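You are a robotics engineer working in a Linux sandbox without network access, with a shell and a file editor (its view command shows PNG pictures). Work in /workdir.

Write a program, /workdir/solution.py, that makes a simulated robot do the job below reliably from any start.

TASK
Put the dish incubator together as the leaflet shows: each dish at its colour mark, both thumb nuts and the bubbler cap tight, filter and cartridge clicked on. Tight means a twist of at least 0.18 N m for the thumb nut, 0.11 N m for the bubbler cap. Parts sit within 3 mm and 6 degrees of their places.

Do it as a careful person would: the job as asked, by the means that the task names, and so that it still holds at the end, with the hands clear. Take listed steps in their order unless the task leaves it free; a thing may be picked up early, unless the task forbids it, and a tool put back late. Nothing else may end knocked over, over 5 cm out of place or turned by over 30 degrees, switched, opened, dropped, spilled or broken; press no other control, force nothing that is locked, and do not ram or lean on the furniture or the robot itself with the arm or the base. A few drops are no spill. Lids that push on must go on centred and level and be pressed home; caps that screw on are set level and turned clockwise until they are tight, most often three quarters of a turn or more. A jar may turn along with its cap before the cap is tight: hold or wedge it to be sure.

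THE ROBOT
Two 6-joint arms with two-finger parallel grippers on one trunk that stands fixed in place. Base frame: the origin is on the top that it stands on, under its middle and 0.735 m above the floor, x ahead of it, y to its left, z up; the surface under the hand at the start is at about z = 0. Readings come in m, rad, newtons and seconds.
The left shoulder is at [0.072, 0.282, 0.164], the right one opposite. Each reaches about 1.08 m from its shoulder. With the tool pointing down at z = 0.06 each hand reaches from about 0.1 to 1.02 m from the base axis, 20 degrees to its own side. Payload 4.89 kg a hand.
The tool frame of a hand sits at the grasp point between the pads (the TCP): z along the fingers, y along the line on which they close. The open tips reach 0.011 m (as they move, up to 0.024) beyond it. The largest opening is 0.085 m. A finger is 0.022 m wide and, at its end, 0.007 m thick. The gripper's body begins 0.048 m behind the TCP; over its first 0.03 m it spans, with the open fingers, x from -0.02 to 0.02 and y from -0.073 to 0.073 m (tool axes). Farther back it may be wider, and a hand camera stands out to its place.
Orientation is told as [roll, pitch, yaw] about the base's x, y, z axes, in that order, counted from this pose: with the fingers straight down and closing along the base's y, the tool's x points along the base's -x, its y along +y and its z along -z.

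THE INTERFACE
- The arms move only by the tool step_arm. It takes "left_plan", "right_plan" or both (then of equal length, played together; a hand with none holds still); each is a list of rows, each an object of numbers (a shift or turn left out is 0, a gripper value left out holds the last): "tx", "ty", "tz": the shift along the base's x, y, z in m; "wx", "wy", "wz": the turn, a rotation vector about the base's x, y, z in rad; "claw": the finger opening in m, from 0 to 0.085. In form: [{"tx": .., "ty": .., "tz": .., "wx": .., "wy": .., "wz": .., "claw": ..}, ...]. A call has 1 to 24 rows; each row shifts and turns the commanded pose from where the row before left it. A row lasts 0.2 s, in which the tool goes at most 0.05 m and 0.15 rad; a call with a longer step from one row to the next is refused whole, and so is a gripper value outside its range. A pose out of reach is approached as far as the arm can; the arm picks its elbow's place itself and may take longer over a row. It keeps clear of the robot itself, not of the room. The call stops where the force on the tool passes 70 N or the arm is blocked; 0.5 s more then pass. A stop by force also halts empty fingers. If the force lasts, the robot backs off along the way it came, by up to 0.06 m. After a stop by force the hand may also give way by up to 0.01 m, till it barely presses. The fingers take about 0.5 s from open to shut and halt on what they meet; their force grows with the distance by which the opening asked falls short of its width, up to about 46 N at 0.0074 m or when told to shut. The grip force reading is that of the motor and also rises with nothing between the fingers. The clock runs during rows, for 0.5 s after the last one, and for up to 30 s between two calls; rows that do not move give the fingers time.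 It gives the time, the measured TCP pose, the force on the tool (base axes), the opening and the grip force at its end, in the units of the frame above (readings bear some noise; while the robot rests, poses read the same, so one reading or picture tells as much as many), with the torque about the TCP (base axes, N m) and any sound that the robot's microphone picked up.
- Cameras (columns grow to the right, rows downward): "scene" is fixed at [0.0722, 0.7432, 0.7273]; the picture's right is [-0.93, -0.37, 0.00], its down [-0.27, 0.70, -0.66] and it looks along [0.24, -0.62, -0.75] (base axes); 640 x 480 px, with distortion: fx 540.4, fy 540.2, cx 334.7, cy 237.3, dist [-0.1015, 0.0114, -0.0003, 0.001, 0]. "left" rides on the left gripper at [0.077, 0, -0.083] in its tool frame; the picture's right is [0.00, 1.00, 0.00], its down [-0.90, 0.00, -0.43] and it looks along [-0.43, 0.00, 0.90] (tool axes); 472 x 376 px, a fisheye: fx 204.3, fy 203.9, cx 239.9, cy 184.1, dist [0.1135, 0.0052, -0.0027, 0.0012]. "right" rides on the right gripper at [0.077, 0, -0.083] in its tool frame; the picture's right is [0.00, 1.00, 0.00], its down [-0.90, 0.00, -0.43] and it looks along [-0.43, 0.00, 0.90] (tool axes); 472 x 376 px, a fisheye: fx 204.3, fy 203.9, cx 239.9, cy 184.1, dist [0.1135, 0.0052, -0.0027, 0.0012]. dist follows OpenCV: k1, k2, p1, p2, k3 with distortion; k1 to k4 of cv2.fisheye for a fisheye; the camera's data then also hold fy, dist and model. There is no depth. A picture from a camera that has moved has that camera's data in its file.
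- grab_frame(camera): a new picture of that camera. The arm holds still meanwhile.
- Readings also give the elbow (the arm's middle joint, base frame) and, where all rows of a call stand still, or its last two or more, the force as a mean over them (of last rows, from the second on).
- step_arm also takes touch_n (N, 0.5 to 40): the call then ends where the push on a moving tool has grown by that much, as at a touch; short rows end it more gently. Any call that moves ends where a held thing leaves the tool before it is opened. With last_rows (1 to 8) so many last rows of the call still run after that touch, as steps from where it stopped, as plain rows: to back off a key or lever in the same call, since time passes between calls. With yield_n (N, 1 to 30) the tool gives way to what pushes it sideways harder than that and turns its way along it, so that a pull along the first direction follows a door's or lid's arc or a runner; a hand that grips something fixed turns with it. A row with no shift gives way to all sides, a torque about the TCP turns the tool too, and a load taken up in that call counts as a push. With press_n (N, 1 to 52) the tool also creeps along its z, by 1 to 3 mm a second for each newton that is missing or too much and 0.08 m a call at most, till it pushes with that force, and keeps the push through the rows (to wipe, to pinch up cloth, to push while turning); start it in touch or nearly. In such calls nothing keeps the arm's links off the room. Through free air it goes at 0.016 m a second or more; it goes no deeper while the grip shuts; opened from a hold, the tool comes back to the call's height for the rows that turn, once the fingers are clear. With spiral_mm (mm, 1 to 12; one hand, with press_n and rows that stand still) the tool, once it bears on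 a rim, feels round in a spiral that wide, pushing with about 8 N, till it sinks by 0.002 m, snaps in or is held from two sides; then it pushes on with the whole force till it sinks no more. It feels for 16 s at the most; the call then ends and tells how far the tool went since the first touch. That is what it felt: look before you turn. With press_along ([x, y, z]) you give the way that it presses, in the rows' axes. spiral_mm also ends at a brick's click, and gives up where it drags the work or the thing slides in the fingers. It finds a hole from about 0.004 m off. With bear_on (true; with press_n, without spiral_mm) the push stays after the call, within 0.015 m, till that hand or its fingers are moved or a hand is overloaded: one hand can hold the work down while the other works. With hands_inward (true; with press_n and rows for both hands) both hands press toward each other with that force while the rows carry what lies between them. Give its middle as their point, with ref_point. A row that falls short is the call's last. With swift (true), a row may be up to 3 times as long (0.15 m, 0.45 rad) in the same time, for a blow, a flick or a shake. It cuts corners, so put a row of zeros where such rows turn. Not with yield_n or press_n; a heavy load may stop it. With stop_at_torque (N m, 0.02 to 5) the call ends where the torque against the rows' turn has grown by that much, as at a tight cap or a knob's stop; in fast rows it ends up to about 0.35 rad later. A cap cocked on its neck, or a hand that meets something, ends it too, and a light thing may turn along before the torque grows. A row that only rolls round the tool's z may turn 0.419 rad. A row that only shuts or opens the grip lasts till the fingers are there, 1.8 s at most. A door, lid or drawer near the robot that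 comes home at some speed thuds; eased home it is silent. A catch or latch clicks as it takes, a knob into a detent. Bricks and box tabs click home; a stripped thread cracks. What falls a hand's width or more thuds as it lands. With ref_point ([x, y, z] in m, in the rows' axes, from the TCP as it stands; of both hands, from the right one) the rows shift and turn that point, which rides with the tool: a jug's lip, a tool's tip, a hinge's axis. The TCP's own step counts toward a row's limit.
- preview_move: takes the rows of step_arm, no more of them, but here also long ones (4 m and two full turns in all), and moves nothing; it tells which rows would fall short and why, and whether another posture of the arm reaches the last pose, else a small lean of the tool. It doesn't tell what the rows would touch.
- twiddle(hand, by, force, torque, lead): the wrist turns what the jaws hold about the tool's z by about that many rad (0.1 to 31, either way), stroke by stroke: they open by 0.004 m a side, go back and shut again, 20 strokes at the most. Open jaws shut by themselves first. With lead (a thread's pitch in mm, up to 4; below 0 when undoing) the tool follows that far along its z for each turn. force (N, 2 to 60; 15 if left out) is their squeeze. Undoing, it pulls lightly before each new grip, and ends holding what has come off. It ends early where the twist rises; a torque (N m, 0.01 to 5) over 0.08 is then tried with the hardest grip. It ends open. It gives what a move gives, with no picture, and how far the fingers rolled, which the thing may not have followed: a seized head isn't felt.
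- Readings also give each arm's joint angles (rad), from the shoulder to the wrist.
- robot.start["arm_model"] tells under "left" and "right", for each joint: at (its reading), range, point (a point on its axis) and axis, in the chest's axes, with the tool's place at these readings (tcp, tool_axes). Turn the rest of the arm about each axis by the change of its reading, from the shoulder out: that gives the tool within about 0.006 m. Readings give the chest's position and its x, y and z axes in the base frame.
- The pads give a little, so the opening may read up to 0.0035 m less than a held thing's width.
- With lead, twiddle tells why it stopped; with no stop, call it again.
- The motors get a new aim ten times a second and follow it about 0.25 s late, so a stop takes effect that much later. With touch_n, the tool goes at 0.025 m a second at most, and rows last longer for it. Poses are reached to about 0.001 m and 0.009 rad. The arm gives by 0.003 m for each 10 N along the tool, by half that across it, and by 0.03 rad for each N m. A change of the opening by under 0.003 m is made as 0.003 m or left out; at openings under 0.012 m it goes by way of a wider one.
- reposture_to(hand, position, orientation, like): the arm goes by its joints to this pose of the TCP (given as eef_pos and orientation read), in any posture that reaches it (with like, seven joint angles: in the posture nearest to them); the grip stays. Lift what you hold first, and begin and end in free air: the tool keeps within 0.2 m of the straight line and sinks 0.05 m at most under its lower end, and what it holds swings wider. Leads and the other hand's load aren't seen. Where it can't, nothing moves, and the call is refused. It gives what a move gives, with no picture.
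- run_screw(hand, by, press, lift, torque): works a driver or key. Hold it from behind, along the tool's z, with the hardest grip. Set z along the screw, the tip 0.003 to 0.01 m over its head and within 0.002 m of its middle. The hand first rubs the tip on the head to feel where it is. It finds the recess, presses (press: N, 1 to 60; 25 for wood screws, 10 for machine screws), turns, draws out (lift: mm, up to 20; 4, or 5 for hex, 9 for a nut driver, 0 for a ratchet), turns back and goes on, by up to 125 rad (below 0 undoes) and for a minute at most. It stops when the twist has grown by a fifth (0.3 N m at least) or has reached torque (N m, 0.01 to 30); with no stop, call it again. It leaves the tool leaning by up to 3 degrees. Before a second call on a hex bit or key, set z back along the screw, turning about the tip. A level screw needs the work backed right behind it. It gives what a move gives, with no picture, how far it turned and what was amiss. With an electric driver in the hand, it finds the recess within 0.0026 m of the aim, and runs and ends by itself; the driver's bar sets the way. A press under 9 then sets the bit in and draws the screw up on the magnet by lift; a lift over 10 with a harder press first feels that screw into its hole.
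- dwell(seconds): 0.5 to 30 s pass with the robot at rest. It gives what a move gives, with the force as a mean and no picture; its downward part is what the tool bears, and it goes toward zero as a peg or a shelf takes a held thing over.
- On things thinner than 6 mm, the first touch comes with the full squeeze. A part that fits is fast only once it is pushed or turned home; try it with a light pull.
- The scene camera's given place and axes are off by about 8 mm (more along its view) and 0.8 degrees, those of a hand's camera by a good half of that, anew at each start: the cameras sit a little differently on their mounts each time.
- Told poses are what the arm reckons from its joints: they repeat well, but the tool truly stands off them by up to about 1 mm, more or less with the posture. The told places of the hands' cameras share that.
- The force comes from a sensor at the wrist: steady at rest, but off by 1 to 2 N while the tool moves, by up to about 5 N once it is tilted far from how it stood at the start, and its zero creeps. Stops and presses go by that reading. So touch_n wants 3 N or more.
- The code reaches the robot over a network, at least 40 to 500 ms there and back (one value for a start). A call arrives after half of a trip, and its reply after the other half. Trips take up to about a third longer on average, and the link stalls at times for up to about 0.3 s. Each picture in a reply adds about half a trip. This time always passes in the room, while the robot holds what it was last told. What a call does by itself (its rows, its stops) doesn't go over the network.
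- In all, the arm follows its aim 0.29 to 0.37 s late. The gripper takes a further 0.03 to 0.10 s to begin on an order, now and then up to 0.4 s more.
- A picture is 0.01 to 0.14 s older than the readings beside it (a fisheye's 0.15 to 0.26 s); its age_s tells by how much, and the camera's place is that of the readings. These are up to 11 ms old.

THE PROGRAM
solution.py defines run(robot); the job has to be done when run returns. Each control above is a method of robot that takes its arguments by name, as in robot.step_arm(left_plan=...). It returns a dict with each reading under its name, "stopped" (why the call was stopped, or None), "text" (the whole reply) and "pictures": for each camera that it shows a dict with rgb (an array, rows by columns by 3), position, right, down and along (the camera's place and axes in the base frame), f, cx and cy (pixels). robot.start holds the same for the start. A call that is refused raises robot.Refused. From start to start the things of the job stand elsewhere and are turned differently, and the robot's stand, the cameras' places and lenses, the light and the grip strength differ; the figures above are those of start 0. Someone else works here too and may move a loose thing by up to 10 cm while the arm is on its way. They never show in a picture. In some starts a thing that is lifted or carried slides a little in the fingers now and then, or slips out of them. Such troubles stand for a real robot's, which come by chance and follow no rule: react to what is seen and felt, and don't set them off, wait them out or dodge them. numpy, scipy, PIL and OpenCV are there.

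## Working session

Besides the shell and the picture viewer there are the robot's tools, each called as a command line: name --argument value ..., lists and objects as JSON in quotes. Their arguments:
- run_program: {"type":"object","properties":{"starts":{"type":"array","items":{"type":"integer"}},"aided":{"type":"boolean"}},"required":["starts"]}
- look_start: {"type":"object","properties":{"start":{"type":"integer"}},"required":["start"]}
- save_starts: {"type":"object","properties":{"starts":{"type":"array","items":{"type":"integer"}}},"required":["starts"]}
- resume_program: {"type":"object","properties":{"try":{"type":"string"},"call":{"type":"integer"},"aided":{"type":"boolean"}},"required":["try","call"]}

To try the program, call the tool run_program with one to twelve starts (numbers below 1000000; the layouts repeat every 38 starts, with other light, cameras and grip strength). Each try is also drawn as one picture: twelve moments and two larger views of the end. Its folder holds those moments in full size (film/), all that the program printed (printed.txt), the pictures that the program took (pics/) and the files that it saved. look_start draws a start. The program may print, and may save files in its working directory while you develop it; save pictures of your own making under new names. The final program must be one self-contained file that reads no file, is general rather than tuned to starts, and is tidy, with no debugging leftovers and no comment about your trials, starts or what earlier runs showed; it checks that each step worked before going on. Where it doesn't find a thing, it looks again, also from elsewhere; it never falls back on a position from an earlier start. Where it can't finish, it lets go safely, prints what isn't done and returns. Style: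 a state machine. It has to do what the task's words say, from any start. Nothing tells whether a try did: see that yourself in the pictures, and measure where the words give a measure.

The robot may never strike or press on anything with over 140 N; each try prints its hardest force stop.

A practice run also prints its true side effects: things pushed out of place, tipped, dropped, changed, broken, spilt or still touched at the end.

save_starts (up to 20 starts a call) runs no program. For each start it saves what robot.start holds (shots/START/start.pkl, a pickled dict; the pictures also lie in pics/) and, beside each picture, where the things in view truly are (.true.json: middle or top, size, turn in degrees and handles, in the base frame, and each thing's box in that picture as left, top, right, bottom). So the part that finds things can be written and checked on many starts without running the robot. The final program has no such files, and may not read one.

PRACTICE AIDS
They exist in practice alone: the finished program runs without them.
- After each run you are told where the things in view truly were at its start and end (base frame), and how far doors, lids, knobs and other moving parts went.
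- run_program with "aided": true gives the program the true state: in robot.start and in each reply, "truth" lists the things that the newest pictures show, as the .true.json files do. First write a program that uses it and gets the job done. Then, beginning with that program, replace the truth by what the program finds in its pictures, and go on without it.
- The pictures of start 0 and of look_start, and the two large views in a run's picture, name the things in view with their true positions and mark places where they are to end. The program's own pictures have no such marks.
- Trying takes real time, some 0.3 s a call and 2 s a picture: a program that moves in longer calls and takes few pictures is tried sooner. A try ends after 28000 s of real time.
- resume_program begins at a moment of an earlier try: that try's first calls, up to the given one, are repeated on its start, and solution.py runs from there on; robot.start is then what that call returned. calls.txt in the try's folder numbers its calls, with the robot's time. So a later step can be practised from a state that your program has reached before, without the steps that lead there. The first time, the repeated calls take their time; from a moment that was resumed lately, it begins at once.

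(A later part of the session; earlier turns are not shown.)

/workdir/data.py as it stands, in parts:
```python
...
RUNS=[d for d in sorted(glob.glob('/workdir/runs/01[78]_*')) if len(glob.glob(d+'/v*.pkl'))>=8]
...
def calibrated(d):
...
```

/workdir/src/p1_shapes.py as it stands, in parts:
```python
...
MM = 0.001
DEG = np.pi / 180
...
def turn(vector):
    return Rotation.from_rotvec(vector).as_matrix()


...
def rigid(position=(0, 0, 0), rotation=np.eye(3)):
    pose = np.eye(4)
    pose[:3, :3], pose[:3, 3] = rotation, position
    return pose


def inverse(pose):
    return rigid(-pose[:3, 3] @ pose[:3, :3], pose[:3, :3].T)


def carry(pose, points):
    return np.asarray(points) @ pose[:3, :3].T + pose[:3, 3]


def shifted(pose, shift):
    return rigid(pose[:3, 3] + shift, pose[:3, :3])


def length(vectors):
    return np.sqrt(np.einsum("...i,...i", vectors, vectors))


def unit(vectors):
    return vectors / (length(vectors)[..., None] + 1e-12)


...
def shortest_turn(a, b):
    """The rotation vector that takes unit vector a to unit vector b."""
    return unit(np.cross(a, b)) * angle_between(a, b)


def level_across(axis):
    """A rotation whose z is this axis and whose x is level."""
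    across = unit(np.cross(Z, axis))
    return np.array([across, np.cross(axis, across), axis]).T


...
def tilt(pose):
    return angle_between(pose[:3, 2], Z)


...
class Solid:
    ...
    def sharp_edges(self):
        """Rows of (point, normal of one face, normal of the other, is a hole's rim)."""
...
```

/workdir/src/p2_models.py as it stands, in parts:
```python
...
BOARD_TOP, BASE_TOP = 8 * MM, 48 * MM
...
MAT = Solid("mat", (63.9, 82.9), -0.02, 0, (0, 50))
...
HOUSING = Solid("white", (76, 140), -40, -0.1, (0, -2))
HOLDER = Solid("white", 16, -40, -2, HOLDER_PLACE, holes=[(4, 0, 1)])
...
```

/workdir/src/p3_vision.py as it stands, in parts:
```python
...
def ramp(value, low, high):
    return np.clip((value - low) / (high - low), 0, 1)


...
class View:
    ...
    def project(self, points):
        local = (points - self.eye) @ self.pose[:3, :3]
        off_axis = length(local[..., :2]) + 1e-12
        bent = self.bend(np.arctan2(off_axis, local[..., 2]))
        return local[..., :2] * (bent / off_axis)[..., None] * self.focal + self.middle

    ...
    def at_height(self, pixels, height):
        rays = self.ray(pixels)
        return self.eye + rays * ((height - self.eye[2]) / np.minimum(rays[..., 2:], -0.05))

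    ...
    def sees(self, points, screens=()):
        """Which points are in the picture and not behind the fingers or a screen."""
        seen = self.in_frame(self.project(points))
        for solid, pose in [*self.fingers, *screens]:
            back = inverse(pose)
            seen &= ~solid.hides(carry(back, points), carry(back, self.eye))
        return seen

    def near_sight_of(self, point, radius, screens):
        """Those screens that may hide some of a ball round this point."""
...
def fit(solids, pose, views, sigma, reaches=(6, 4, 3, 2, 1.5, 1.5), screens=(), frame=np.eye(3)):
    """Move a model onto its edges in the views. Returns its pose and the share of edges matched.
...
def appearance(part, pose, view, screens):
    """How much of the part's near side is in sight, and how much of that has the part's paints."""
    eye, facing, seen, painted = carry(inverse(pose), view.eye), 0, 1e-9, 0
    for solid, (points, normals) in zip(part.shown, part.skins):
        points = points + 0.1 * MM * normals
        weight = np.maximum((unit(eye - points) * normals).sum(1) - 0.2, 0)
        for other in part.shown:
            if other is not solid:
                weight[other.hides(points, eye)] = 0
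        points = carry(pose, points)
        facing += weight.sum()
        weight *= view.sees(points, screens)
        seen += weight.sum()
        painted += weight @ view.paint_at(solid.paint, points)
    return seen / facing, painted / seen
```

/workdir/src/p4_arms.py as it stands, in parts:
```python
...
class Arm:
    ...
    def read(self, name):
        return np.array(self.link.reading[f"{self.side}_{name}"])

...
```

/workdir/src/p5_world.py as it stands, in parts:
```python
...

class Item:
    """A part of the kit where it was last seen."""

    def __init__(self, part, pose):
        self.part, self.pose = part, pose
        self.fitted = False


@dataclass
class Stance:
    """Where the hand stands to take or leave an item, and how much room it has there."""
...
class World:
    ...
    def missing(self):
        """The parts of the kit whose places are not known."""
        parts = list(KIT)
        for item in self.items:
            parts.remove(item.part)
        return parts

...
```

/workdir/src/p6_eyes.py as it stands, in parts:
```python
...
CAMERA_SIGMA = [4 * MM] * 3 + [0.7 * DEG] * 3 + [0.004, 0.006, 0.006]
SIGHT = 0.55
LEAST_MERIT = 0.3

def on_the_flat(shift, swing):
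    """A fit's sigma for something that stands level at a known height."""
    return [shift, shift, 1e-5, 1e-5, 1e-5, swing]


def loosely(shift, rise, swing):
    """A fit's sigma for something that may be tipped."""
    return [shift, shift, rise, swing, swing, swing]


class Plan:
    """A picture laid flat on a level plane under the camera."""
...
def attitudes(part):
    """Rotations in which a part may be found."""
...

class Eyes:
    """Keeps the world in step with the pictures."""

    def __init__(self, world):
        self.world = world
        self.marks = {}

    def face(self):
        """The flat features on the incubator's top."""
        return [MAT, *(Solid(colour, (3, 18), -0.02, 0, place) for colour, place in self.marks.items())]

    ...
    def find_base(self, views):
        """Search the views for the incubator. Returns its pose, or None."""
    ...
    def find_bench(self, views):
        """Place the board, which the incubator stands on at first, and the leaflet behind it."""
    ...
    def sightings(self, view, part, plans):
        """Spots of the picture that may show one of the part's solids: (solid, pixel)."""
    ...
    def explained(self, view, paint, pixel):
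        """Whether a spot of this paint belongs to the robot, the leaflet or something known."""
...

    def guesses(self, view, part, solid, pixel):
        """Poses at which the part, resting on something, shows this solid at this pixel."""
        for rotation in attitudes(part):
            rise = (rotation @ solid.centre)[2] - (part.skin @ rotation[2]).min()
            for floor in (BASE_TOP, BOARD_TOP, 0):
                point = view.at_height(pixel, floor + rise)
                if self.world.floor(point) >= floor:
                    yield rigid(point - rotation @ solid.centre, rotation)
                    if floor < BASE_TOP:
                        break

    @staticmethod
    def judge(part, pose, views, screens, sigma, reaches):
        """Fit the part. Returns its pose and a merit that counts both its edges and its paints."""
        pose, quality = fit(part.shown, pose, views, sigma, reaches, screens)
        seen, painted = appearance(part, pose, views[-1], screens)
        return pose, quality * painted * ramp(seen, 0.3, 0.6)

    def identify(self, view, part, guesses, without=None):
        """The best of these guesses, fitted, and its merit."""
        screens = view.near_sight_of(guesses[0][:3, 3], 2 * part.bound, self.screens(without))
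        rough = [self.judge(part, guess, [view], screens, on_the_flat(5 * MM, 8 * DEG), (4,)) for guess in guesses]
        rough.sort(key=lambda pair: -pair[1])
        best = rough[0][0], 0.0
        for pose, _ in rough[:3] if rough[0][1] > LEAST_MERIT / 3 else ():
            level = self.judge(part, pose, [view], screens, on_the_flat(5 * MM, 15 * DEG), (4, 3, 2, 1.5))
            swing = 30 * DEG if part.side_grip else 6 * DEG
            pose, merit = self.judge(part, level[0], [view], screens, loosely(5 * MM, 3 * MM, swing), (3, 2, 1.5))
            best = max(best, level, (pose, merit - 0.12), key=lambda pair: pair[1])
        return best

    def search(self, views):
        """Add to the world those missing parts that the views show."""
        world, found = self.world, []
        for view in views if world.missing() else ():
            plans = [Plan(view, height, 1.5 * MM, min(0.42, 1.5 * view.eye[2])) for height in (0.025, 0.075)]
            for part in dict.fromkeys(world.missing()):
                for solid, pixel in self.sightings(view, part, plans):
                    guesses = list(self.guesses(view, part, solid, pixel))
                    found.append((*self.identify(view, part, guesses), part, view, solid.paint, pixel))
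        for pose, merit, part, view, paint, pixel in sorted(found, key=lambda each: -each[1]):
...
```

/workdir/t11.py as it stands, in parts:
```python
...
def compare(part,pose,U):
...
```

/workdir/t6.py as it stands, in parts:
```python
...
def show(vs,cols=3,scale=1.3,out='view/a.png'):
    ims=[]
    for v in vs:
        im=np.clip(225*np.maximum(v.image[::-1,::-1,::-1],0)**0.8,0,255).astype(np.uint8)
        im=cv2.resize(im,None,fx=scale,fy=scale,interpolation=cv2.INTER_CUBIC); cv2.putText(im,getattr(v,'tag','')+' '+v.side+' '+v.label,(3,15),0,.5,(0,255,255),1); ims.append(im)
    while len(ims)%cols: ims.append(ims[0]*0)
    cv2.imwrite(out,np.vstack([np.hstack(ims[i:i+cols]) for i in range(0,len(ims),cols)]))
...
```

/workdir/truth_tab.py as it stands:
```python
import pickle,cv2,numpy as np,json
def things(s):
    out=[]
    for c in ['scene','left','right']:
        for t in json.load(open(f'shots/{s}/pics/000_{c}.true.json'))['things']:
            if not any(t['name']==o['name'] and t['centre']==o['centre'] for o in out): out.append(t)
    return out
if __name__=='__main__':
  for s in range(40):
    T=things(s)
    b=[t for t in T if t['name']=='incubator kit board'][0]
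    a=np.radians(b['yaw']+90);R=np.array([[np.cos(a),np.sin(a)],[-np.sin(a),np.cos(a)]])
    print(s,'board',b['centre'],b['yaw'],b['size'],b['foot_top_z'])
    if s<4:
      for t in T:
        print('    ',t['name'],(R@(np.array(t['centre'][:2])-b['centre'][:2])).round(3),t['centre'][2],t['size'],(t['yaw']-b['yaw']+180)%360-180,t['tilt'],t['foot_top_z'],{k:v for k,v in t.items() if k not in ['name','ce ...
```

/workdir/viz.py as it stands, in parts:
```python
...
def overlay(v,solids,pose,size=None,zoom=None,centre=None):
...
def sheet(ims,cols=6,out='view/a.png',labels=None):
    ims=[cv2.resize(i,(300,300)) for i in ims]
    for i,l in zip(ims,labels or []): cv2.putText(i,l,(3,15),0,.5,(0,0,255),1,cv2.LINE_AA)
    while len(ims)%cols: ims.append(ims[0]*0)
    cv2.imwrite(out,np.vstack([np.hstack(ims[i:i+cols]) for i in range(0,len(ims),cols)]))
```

```bash
cd /workdir && sed -i 's/return pose, quality \* painted \* ramp(seen, 0.3, 0.6)/return pose, quality * ramp(painted, 0.2, 0.7) * ramp(seen, 0.3, 0.6)/; s/^LEAST_MERIT = 0.3/LEAST_MERIT = 0.38/' src/p6_eyes.py && sed -i 's/weight = np.maximum((unit(eye - points) \* normals).sum(1) - 0.2, 0)/weight = np.maximum((unit(eye - points) * normals).sum(1), 0) ** 2/' src/p3_vision.py && python3 t11.py | cut -c1-200
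```

```text
39 bench [0.1 0.4] -0.0 leaflet -5 true -4 0.1s 10.3s n80 missing []
49 bench [0.6 0.4] -0.1 leaflet -50 true -57 0.2s 8.9s n62 missing []
    BAD bottle 0.44 [ 1.5 -0.9 -0.  -3.8]
70 bench [-0.9  0.8] -0.0 leaflet -25 true -27 0.1s 7.5s n58 missing ['dish plate', 'bottle']
    BAD bubbler cap 0.69 [25.6 -0.  -0.   0. ]
38 bench [-0.5  0.1] -0.0 leaflet 0 true -2 0.1s 8.3s n57 missing []
    BAD cartridge 0.67 [ 4.7 -8.2 -0.   0. ]
40 bench [0.  0.6] -0.0 leaflet -10 true -3 0.1s 10.9s n69 missing []
    BAD bottle 0.49 [  0.7  -0.    0.  -19. ]
41 bench [-0.2  0.2] 0.0 leaflet 0 true -1 0.1s 7.9s n56 missing []
    BAD thumb nut 0.51 [ 4.   5.5 90.   0. ]
42 bench [0.5 0.5] -0.0 leaflet 0 true -2 0.1s 8.0s n59 missing []
43 bench [-0.3  0.3] 0.0 leaflet -5 true -2 0.1s 9.5s n63 missing ['thumb nut']
    BAD dish plate 0.63 [ 4.4 -6.5 -9.   0.9]
    BAD bottle 0.46 [1.1 0.  0.  1.8]
    BAD cartridge 0.46 [ 3.4 -0.2 -0.   0. ]
44 bench [-0.7 -0.2] 0.0 leaflet -5 true -1 0.1s 3.4s n28 missing -
46 bench [0.1 0.8] 0.0 leaflet 0 true -3 0.1s 3.9s n25 missing -
47 bench [0.1 0.8] 0.1 leaflet -5 true -3 0.1s 7.6s n55 missing []
    BAD thumb nut 0.73 [ 1.   1.5 46.   0. ]
    BAD dish plate 0.60 [ 5.5 -6.5 -7.   0.5]
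48 bench [-0.2  0.4] 0.1 leaflet 0 true -3 0.1s 11.0s n70 missing []
    BAD thumb nut 0.65 [ 3.7 -8.   0.   0. ]
    BAD cartridge 0.53 [ 4.6 -8.2  0.   0. ]
    BAD bottle 0.49 [  5.3 -16.9  90.    7.1]
    BAD thumb nut 0.43 [ 2.9  5.5 90.   0. ]
50 bench [0.2 0.3] 0.0 leaflet 0 true -3 0.1s 7.8s n60 missing []
51 bench [0.5 0.9] -0.0 leaflet 5 true 6 0.1s 9.1s n66 missing []
    BAD gas filter 0.69 [  1.   -1.2 121.6   0. ]
    BAD dish plate 0.65 [ 4.9 -6.5 -6.   1.2]
```

View /workdir/view/a.png

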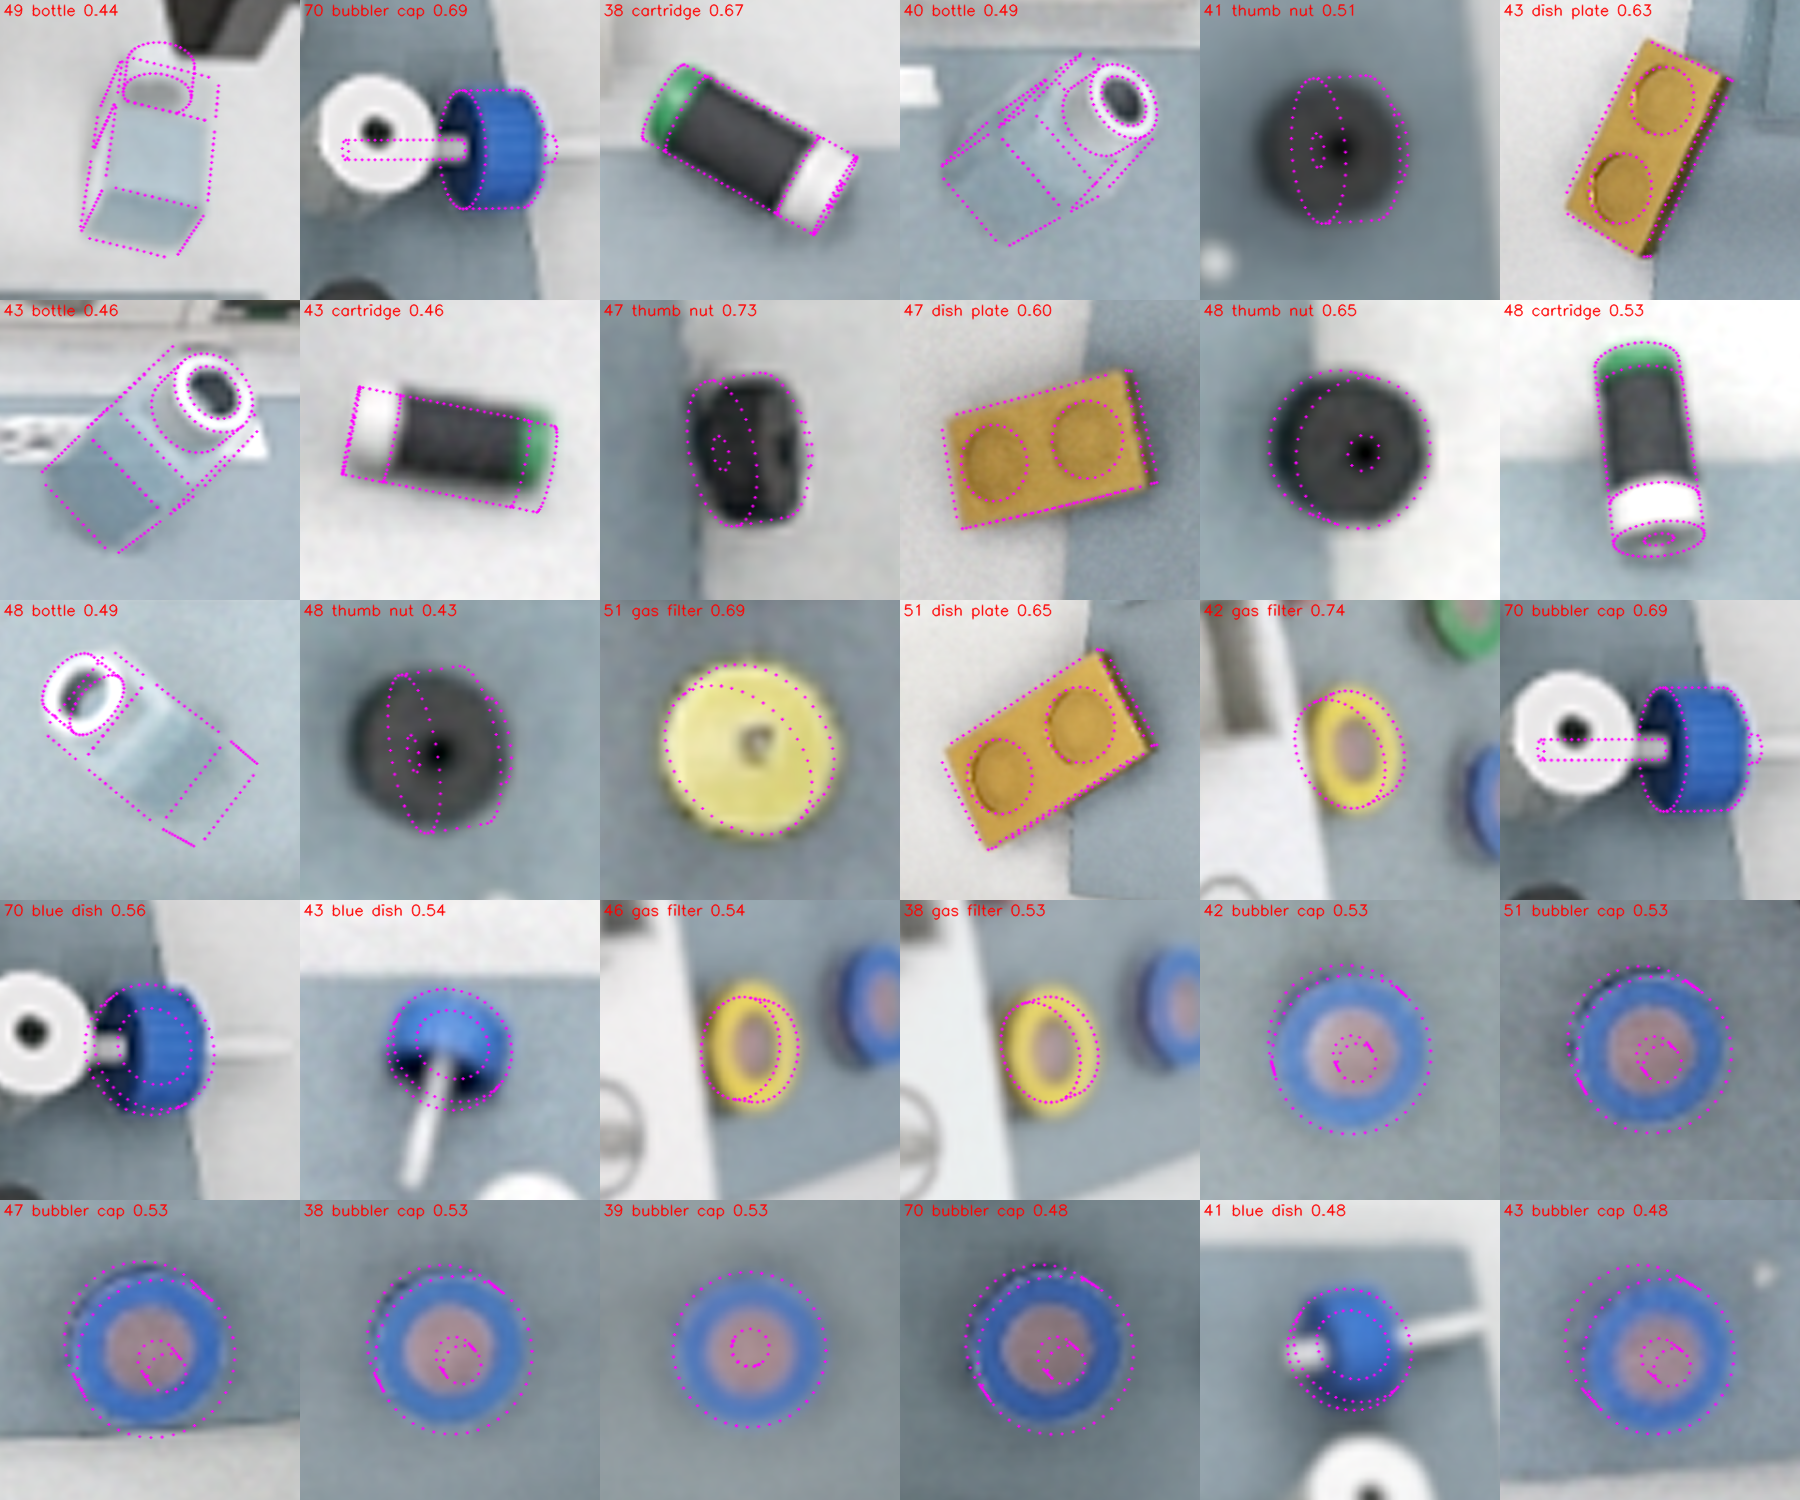

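```bash
cd /workdir && python3 - <<'E'
p='src/p6_eyes.py'; s=open(p).read()
s=s[:s.index("    def guesses(self, view")]
s+='''    def guesses(self, view, part, solid, pixel):
        """Poses at which the part, resting on something, shows this solid at this pixel."""
        into_holder = inverse(self.world.bench)
        for rotation in attitudes(part):
            rise = (rotation @ solid.centre)[2] - (part.skin @ rotation[2]).min()
            for floor in (BASE_TOP, BOARD_TOP, 0):
                point = view.at_height(pixel, floor + rise)
                if self.world.floor(point) >= floor:
                    pose = rigid(point - rotation @ solid.centre, rotation)
                    if tilt(pose) < DEG or HOLDER.distance(carry(into_holder @ pose, part.skin)).min() > -7 * MM:
                        yield pose
                    if floor < BASE_TOP:
                        break

    @staticmethod
    def judge(part, pose, views, screens, sigma, reaches=(4, 3, 2, 1.5)):
        """Fit the part. Returns its pose and a merit that counts both its edges and its paints."""
        pose, quality = fit(part.shown, pose, views, sigma, reaches, screens)
        seen, painted = appearance(part, pose, views[-1], screens)
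        return pose, quality * ramp(painted, 0.2, 0.7) * ramp(seen, 0.3, 0.6)

    def measure(self, part, pose, views, screens):
        """Fit the part at rest on the level, or tipped where that suits the views clearly better."""
        options = []
        if distance_to(views[-1], part, pose) < NEAR:
            swing = 25 * DEG if part.side_grip else 8 * DEG
            pose, merit = self.judge(part, pose, views, screens, loosely(5 * MM, 3 * MM * len(views), swing))
            options.append((pose, merit - 0.1 / len(views)))
        options.append(self.judge(part, laid_level(part, pose), views, screens, on_the_flat(5 * MM, 15 * DEG)))
        return max(options, key=lambda option: option[1])

    def identify(self, view, part, guesses):
        """The best of these guesses, fitted, and its merit. Standing is likelier than lying."""
        screens = view.near_sight_of(guesses[0][:3, 3], 2 * part.bound, self.screens())
        rough = [self.judge(part, guess, [view], screens, on_the_flat(5 * MM, 8 * DEG), (4,)) for guess in guesses]
        rough = sorted((pair for pair in rough if pair[1] > LEAST_MERIT / 4), key=lambda pair: -pair[1])
        standing, lying = ([pose for pose, _ in rough if (tilt(pose) > DEG) == flag] for flag in (False, True))
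        fine = [self.measure(part, pose, [view], screens) for pose in standing[:2] + lying[:3]]
        return max(fine, key=lambda pair: pair[1] - 0.06 * tilt(pair[0]), default=(None, 0.0))

    def search(self, views):
        """Add to the world those missing parts that the views show."""
        world, found = self.world, []
        for view in views if world.missing() else ():
            plans = [Plan(view, height, 1.5 * MM, min(0.42, 1.5 * view.eye[2])) for height in (0.025, 0.075)]
            for part in dict.fromkeys(world.missing()):
                for solid, pixel in self.sightings(view, part, plans):
                    guesses = list(self.guesses(view, part, solid, pixel))
                    found.append((*self.identify(view, part, guesses), part, view, solid.paint, pixel))
        for pose, merit, part, view, paint, pixel in sorted(found, key=lambda each: -each[1]):
            if merit > LEAST_MERIT and part in world.missing() and not self.explained(view, paint, pixel):
                world.items.append(Item(part, pose, view))
        return found

    def follow_base(self, view):
        """Fit the incubator anew where the view shows it well; what is on it moves along."""
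        world = self.world
        screens = [screen for screen in self.screens() if screen[0] is not HOUSING]
        outline = carry(world.base, MAT.sharp_edges()[:, :3])
        if length(view.eye - world.base[:3, 3]) > NEAR or view.sees(outline, screens).mean() < 0.4:
            return
        solids = [*self.face(), HOUSING]
        pose, quality = fit(solids, world.base, [view], on_the_flat(2 * MM, DEG), screens=screens)
        if quality < 0.25:
            elsewhere = self.find_base([view])
            if elsewhere is None:
                return
            pose, quality = fit(solids, elsewhere, [view], on_the_flat(5 * MM, 2 * DEG))
        if quality > 0.35:
            for item in world.items:
                if item.seated:
                    item.pose = pose @ inverse(world.base) @ item.pose
            world.base = pose

    def observe(self, view, held=None):
        """Bring the world up to date with one more view."""
        world, doubted = self.world, []
        self.follow_base(view)
        for item in world.items:
            part, distance = item.part, distance_to(view, item.part, item.pose)
            if item.seated or item is held or distance > NEAR:
                continue
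            screens = view.near_sight_of(item.pose[:3, 3], 2 * part.bound, self.screens(item))
            seen, painted = appearance(part, item.pose, view, screens)
            if seen < 0.6:
                continue
            pose, merit = self.judge(part, item.pose, [view], screens, on_the_flat(5 * MM, 10 * DEG))
            if merit < LEAST_MERIT or item.distance > NEAR or length((pose - item.pose)[:3, 3]) > 3 * MM:
                doubted.append((item, painted if merit > LEAST_MERIT / 2 else 0))
        world.items = [item for item in world.items if item not in dict(doubted)]
        self.search([view])
        for item, painted in doubted:
            key = item.part.shown[0]
            if painted > 0.4 and item.part in world.missing():
                if not self.explained(view, key.paint, view.project(carry(item.pose, key.centre))):
                    world.items.append(item)
'''
s=s.replace('''SIGHT = 0.55
''','''SIGHT, NEAR = 0.55, 0.29
''')
s=s.replace('''class Eyes:''','''def laid_level(part, pose):
    """The nearest pose in which the part stands or lies on the table, the board or the incubator."""
    axis, key = pose[:3, 2], part.shown[0].centre
    if part.side_grip and tilt(pose) > 45 * DEG:
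        rotation = level_across(unit(axis * (1, 1, 0)))
    else:
        rotation = turn(shortest_turn(axis, Z)) @ pose[:3, :3]
    level = rigid(carry(pose, key) - rotation @ key, rotation)
    lowest = carry(level, part.skin)[:, 2].min()
    return shifted(level, (min((0, BOARD_TOP, BASE_TOP), key=lambda floor: abs(floor - lowest)) - lowest) * Z)


class Eyes:''')
open(p,'w').write(s)

p='src/p5_world.py'; s=open(p).read()
old=s[s.index("class Item:"):s.index("@dataclass\nclass Stance")]
new='''def distance_to(view, part, pose):
    return length(view.eye - carry(pose, part.shown[0].centre))


class Item:
    """A part of the kit where it was last seen, and the view that showed it there."""

    def __init__(self, part, pose, view=None):
        self.part, self.pose, self.view = part, pose, view
        self.distance = distance_to(view, part, pose) if view else np.inf
        self.seated = False


'''
s=s.replace(old,new); open(p,'w').write(s)
E
sed -i 's/\.fitted/.seated/g' plan_test.py
cat > t14.py <<'E'
from t11 import *
bad=[]
for d in RUNS:
    VS,U,w,e=calibrated(d); half=[v for v in VS if v.label=='half']
    e.find_bench(half+VS[:2]); e.search(half); out=d[-2:]; b0=w.base
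    for v in VS:
        if v.label in ('rest','half'): continue
        before=set(w.items); w.base=b0; t=time.time(); e.observe(v); 
        out+=' %s:%.1fs+%d-%d'%(v.label[:3],time.time()-t,len(set(w.items)-before),len(before-set(w.items)))
        if w.base is not b0: out+='[%.1f]'%(length((w.base-b0)[:3,3])/MM)
        for i in w.items:
            c=compare(i.part,i.pose,U)
            if i not in before and (c[0]>2 or abs(c[1])>2.5 or abs(c[2])>4 or abs(c[3])>6):
                print('    BAD',v.label,i.part.name,'%.2f'%i.distance,np.array(c)); bad.append((overlay(i.view,i.part.shown,i.pose),'%s %s %s'%(d[-2:],v.label[:3],i.part.name)))
    print(out,'missing',[p.name for p in w.missing()])
sheet([b[0] for b in bad[:30]],6,labels=[b[1] for b in bad])
E
python3 t14.py
```

```text
    BAD cartridge cartridge 0.22 [ 2.1 -0.9  5.2  0. ]
39 cal:2.4s+1-1[0.9] cal:0.2s+1-1[1.0] cal:0.1s+0-0[1.1] cov:0.2s+0-0 dis:0.2s+1-1 bot:0.1s+0-0[0.6] cal:0.1s+0-0[0.1] cal:0.1s+0-0[0.2] cal:0.1s+0-0[0.1] bub:0.3s+1-1 car:0.6s+2-2 thu:0.7s+3-3 yel:0.3s+3-3[0.7] missing []
    BAD thumb nut green dish 0.24 [ 4.5 -8.   0.   0. ]
49 cal:0.2s+1-1[0.5] cal:0.1s+0-0[0.4] cal:0.1s+0-0[0.5] cov:0.1s+1-1 dis:0.1s+1-1 bot:2.4s+3-3 cal:0.1s+0-0[0.0] cal:0.1s+0-0[0.3] cal:0.1s+0-0[0.2] bub:0.4s+1-1 car:0.7s+0-0 thu:1.6s+6-6 yel:0.2s+1-1[0.2] missing []
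    BAD cal dish plate 0.31 [  5.9  -6.5 -11.    1.8]
    BAD cal bottle 0.34 [716.7  24.  -90.  -25.4]
    BAD dish plate dish plate 0.26 [ 2.1 -2.7 -0.9  0.4]
    BAD dish plate dish plate 0.22 [ 0.8 -3.1  1.3 -0.2]
    BAD bubbler cap cartridge 0.23 [ 3.2 -8.2 -0.   0. ]
    BAD thumb nut bottle 0.21 [291.8   7.1   0.   -7.1]
70 cal:0.8s+2-0[0.8] cal:0.1s+0-0[1.0] cal:0.1s+0-0[0.9] cov:0.1s+1-1 dis:0.8s+2-3 cal:0.9s+0-0[0.2] cal:0.5s+0-0[0.2] cal:0.6s+0-0[0.1] bub:1.7s+3-3 car:1.0s+1-1 thu:1.6s+3-2 missing []
38 cal:1.3s+1-2[0.9] cal:2.5s+0-0[1.0] cal:3.2s+1-0[0.9] cov:0.2s+1-1 dis:0.1s+1-1 bot:0.0s+0-0 cal:0.1s+0-0[0.1] cal:0.1s+0-0[0.0] cal:0.1s+0-0[0.0] bub:0.8s+3-3 car:0.0s+0-0 thu:1.6s+6-6 yel:0.1s+0-0[0.3] missing []
    BAD cal dish plate 0.27 [12.3 -0.5  0.   0.5]
40 cal:1.7s+1-1[0.1] cal:0.1s+0-0[0.1] cal:2.1s+1-1[0.3] cov:0.1s+1-1 dis:0.1s+1-1 bot:2.5s+4-4 cal:0.1s+0-0[0.1] cal:0.1s+0-0[0.2] cal:0.1s+0-0[0.1] bub:0.2s+1-1 car:0.1s+0-0 thu:0.6s+4-4 yel:0.4s+1-1[0.2] missing []
    BAD cal bottle 0.22 [  1.4   0.    0.  -13.4]
    BAD cal bottle 0.21 [  1.4   0.    0.  -27. ]
41 cal:1.3s+1-2[0.3] cal:2.6s+1-1[0.1] cal:1.8s+1-0[0.2] cov:0.2s+1-1 dis:0.2s+1-1 bot:0.1s+0-0[0.4] cal:0.1s+0-0[0.1] cal:0.1s+0-0[0.1] cal:0.1s+0-0[0.1] bub:0.7s+3-3 car:0.0s+0-0 thu:0.7s+4-4 yel:0.2s+2-2[0.6] missing []
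    BAD dish plate dish plate 0.22 [15.8 -0.5  0.   0.3]
42 cal:0.2s+1-1[0.2] cal:0.1s+0-0[0.2] cal:0.0s+0-0[0.2] cov:0.1s+1-1 dis:0.2s+1-1[0.2] bot:3.1s+8-8 cal:0.1s+0-0[0.1] cal:0.1s+0-0[0.1] cal:0.1s+0-0[0.1] bub:0.8s+1-1 car:0.1s+0-0 thu:1.2s+1-1 yel:0.2s+0-0[0.1] missing []
    BAD cal dish plate 0.27 [35.9 -8.5  0.  -0.5]
    BAD cal thumb nut 0.23 [263.3  45.5  90.    0. ]
    BAD cover bottle 0.32 [ 2.1 -0.   0.  -6.9]
43 cal:2.2s+0-2[0.3] cal:3.5s+2-0[0.4] cal:1.9s+1-1[0.3] cov:1.6s+2-1 dis:2.1s+1-1 bot:0.5s+0-1 cal:0.4s+0-0[0.1] cal:0.8s+0-0[0.1] cal:1.6s+0-0[0.1] bub:0.9s+2-2 car:0.1s+0-0 thu:1.1s+7-6 yel:0.1s+0-0[0.6] missing []
    BAD bottle cartridge 0.28 [ 3.  -0.2  0.   0. ]
44 cal:1.5s+1-1[0.1] cal:3.6s+3-0[0.1] cal:1.9s+0-0[0.2] cov:1.3s+1-1 dis:2.3s+1-1[0.2] bot:2.8s+5-1 missing ['thumb nut', 'thumb nut']
    BAD cal gas filter 0.38 [ 6.3 -1.1 90.   0. ]
46 cal:3.3s+2-2[0.2] cal:5.0s+1-0[0.2] cal:4.1s+1-0[0.2] cov:1.1s+1-1 dis:2.2s+0-0[0.6] bot:2.6s+5-1 missing ['red dish', 'thumb nut', 'cartridge']
    BAD cal bottle 0.28 [ 1.6 -0.   0.  -7.3]
    BAD dish plate dish plate 0.22 [ 0.4 -2.1 -4.6  0.4]
    BAD thumb nut thumb nut 0.21 [  1.6  -3.8 -38.7   0. ]
    BAD yellow dish bottle 0.32 [ 0.6 -0.   0.  10.6]
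47 cal:1.9s+2-3[0.1] cal:2.4s+1-0[0.1] cal:0.1s+0-0[0.2] cov:0.0s+0-0 dis:0.1s+1-1 bot:0.0s+0-0 cal:0.1s+0-0[0.2] cal:1.0s+0-1[0.1] cal:1.2s+0-0[0.0] bub:1.1s+2-2 car:0.8s+1-1 thu:2.4s+5-6 yel:4.2s+2-0[0.3] missing []
    BAD cal dish plate 0.27 [15.7 -0.5  0.  -0. ]
    BAD bubbler cap cartridge 0.22 [ 3.4 -8.2 -0.   0. ]
    BAD thumb nut thumb nut 0.22 [ 3.9 -8.   0.   0. ]
    BAD yellow dish thumb nut 0.26 [ 2.3  5.5 90.   0. ]
48 cal:1.6s+0-0[0.7] cal:3.7s+2-2[0.8] cal:0.2s+1-1[0.8] cov:0.1s+1-1 dis:0.1s+1-1 bot:0.1s+1-1 cal:0.1s+0-0[0.1] cal:0.1s+0-0[0.1] cal:0.1s+0-0[0.0] bub:0.6s+2-2 car:0.4s+1-1 thu:1.2s+5-5 yel:0.7s+2-2[0.7] missing []
    BAD cal bottle 0.28 [10.  -8.   0.   7.1]
    BAD dish plate dish plate 0.22 [ 0.9 -2.8  2.1 -0.3]
    BAD cal bottle 0.27 [ 2.9  0.   0.  20.2]
    BAD cartridge gas filter 0.21 [ 0.3 -1.3  6.1  0. ]
50 cal:1.9s+1-1[1.1] cal:0.1s+0-0[0.9] cal:0.1s+0-0[1.2] cov:0.1s+1-1 dis:0.2s+2-2 bot:0.9s+1-1 cal:1.4s+1-1[0.1] cal:0.1s+0-0[0.2] cal:0.1s+0-0[0.1] bub:0.6s+2-2 car:0.6s+2-2 thu:0.9s+5-5 yel:0.1s+0-0[0.8] missing []
    BAD dish plate dish plate 0.22 [ 1.1  1.5 -6.   0.4]
    BAD bubbler cap bubbler cap 0.21 [ 1.2 -8.  -0.   0. ]
51 cal:1.6s+1-2[0.7] cal:0.2s+1-0[1.0] cal:0.1s+0-0[0.8] cov:0.1s+1-1 dis:0.2s+1-1 bot:0.0s+0-0 cal:0.1s+0-0[0.2] cal:0.1s+0-0[0.1] cal:0.1s+0-0[0.1] bub:2.6s+7-7 car:0.0s+0-0 thu:0.2s+2-2 yel:0.4s+1-1[0.6] missing []
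```

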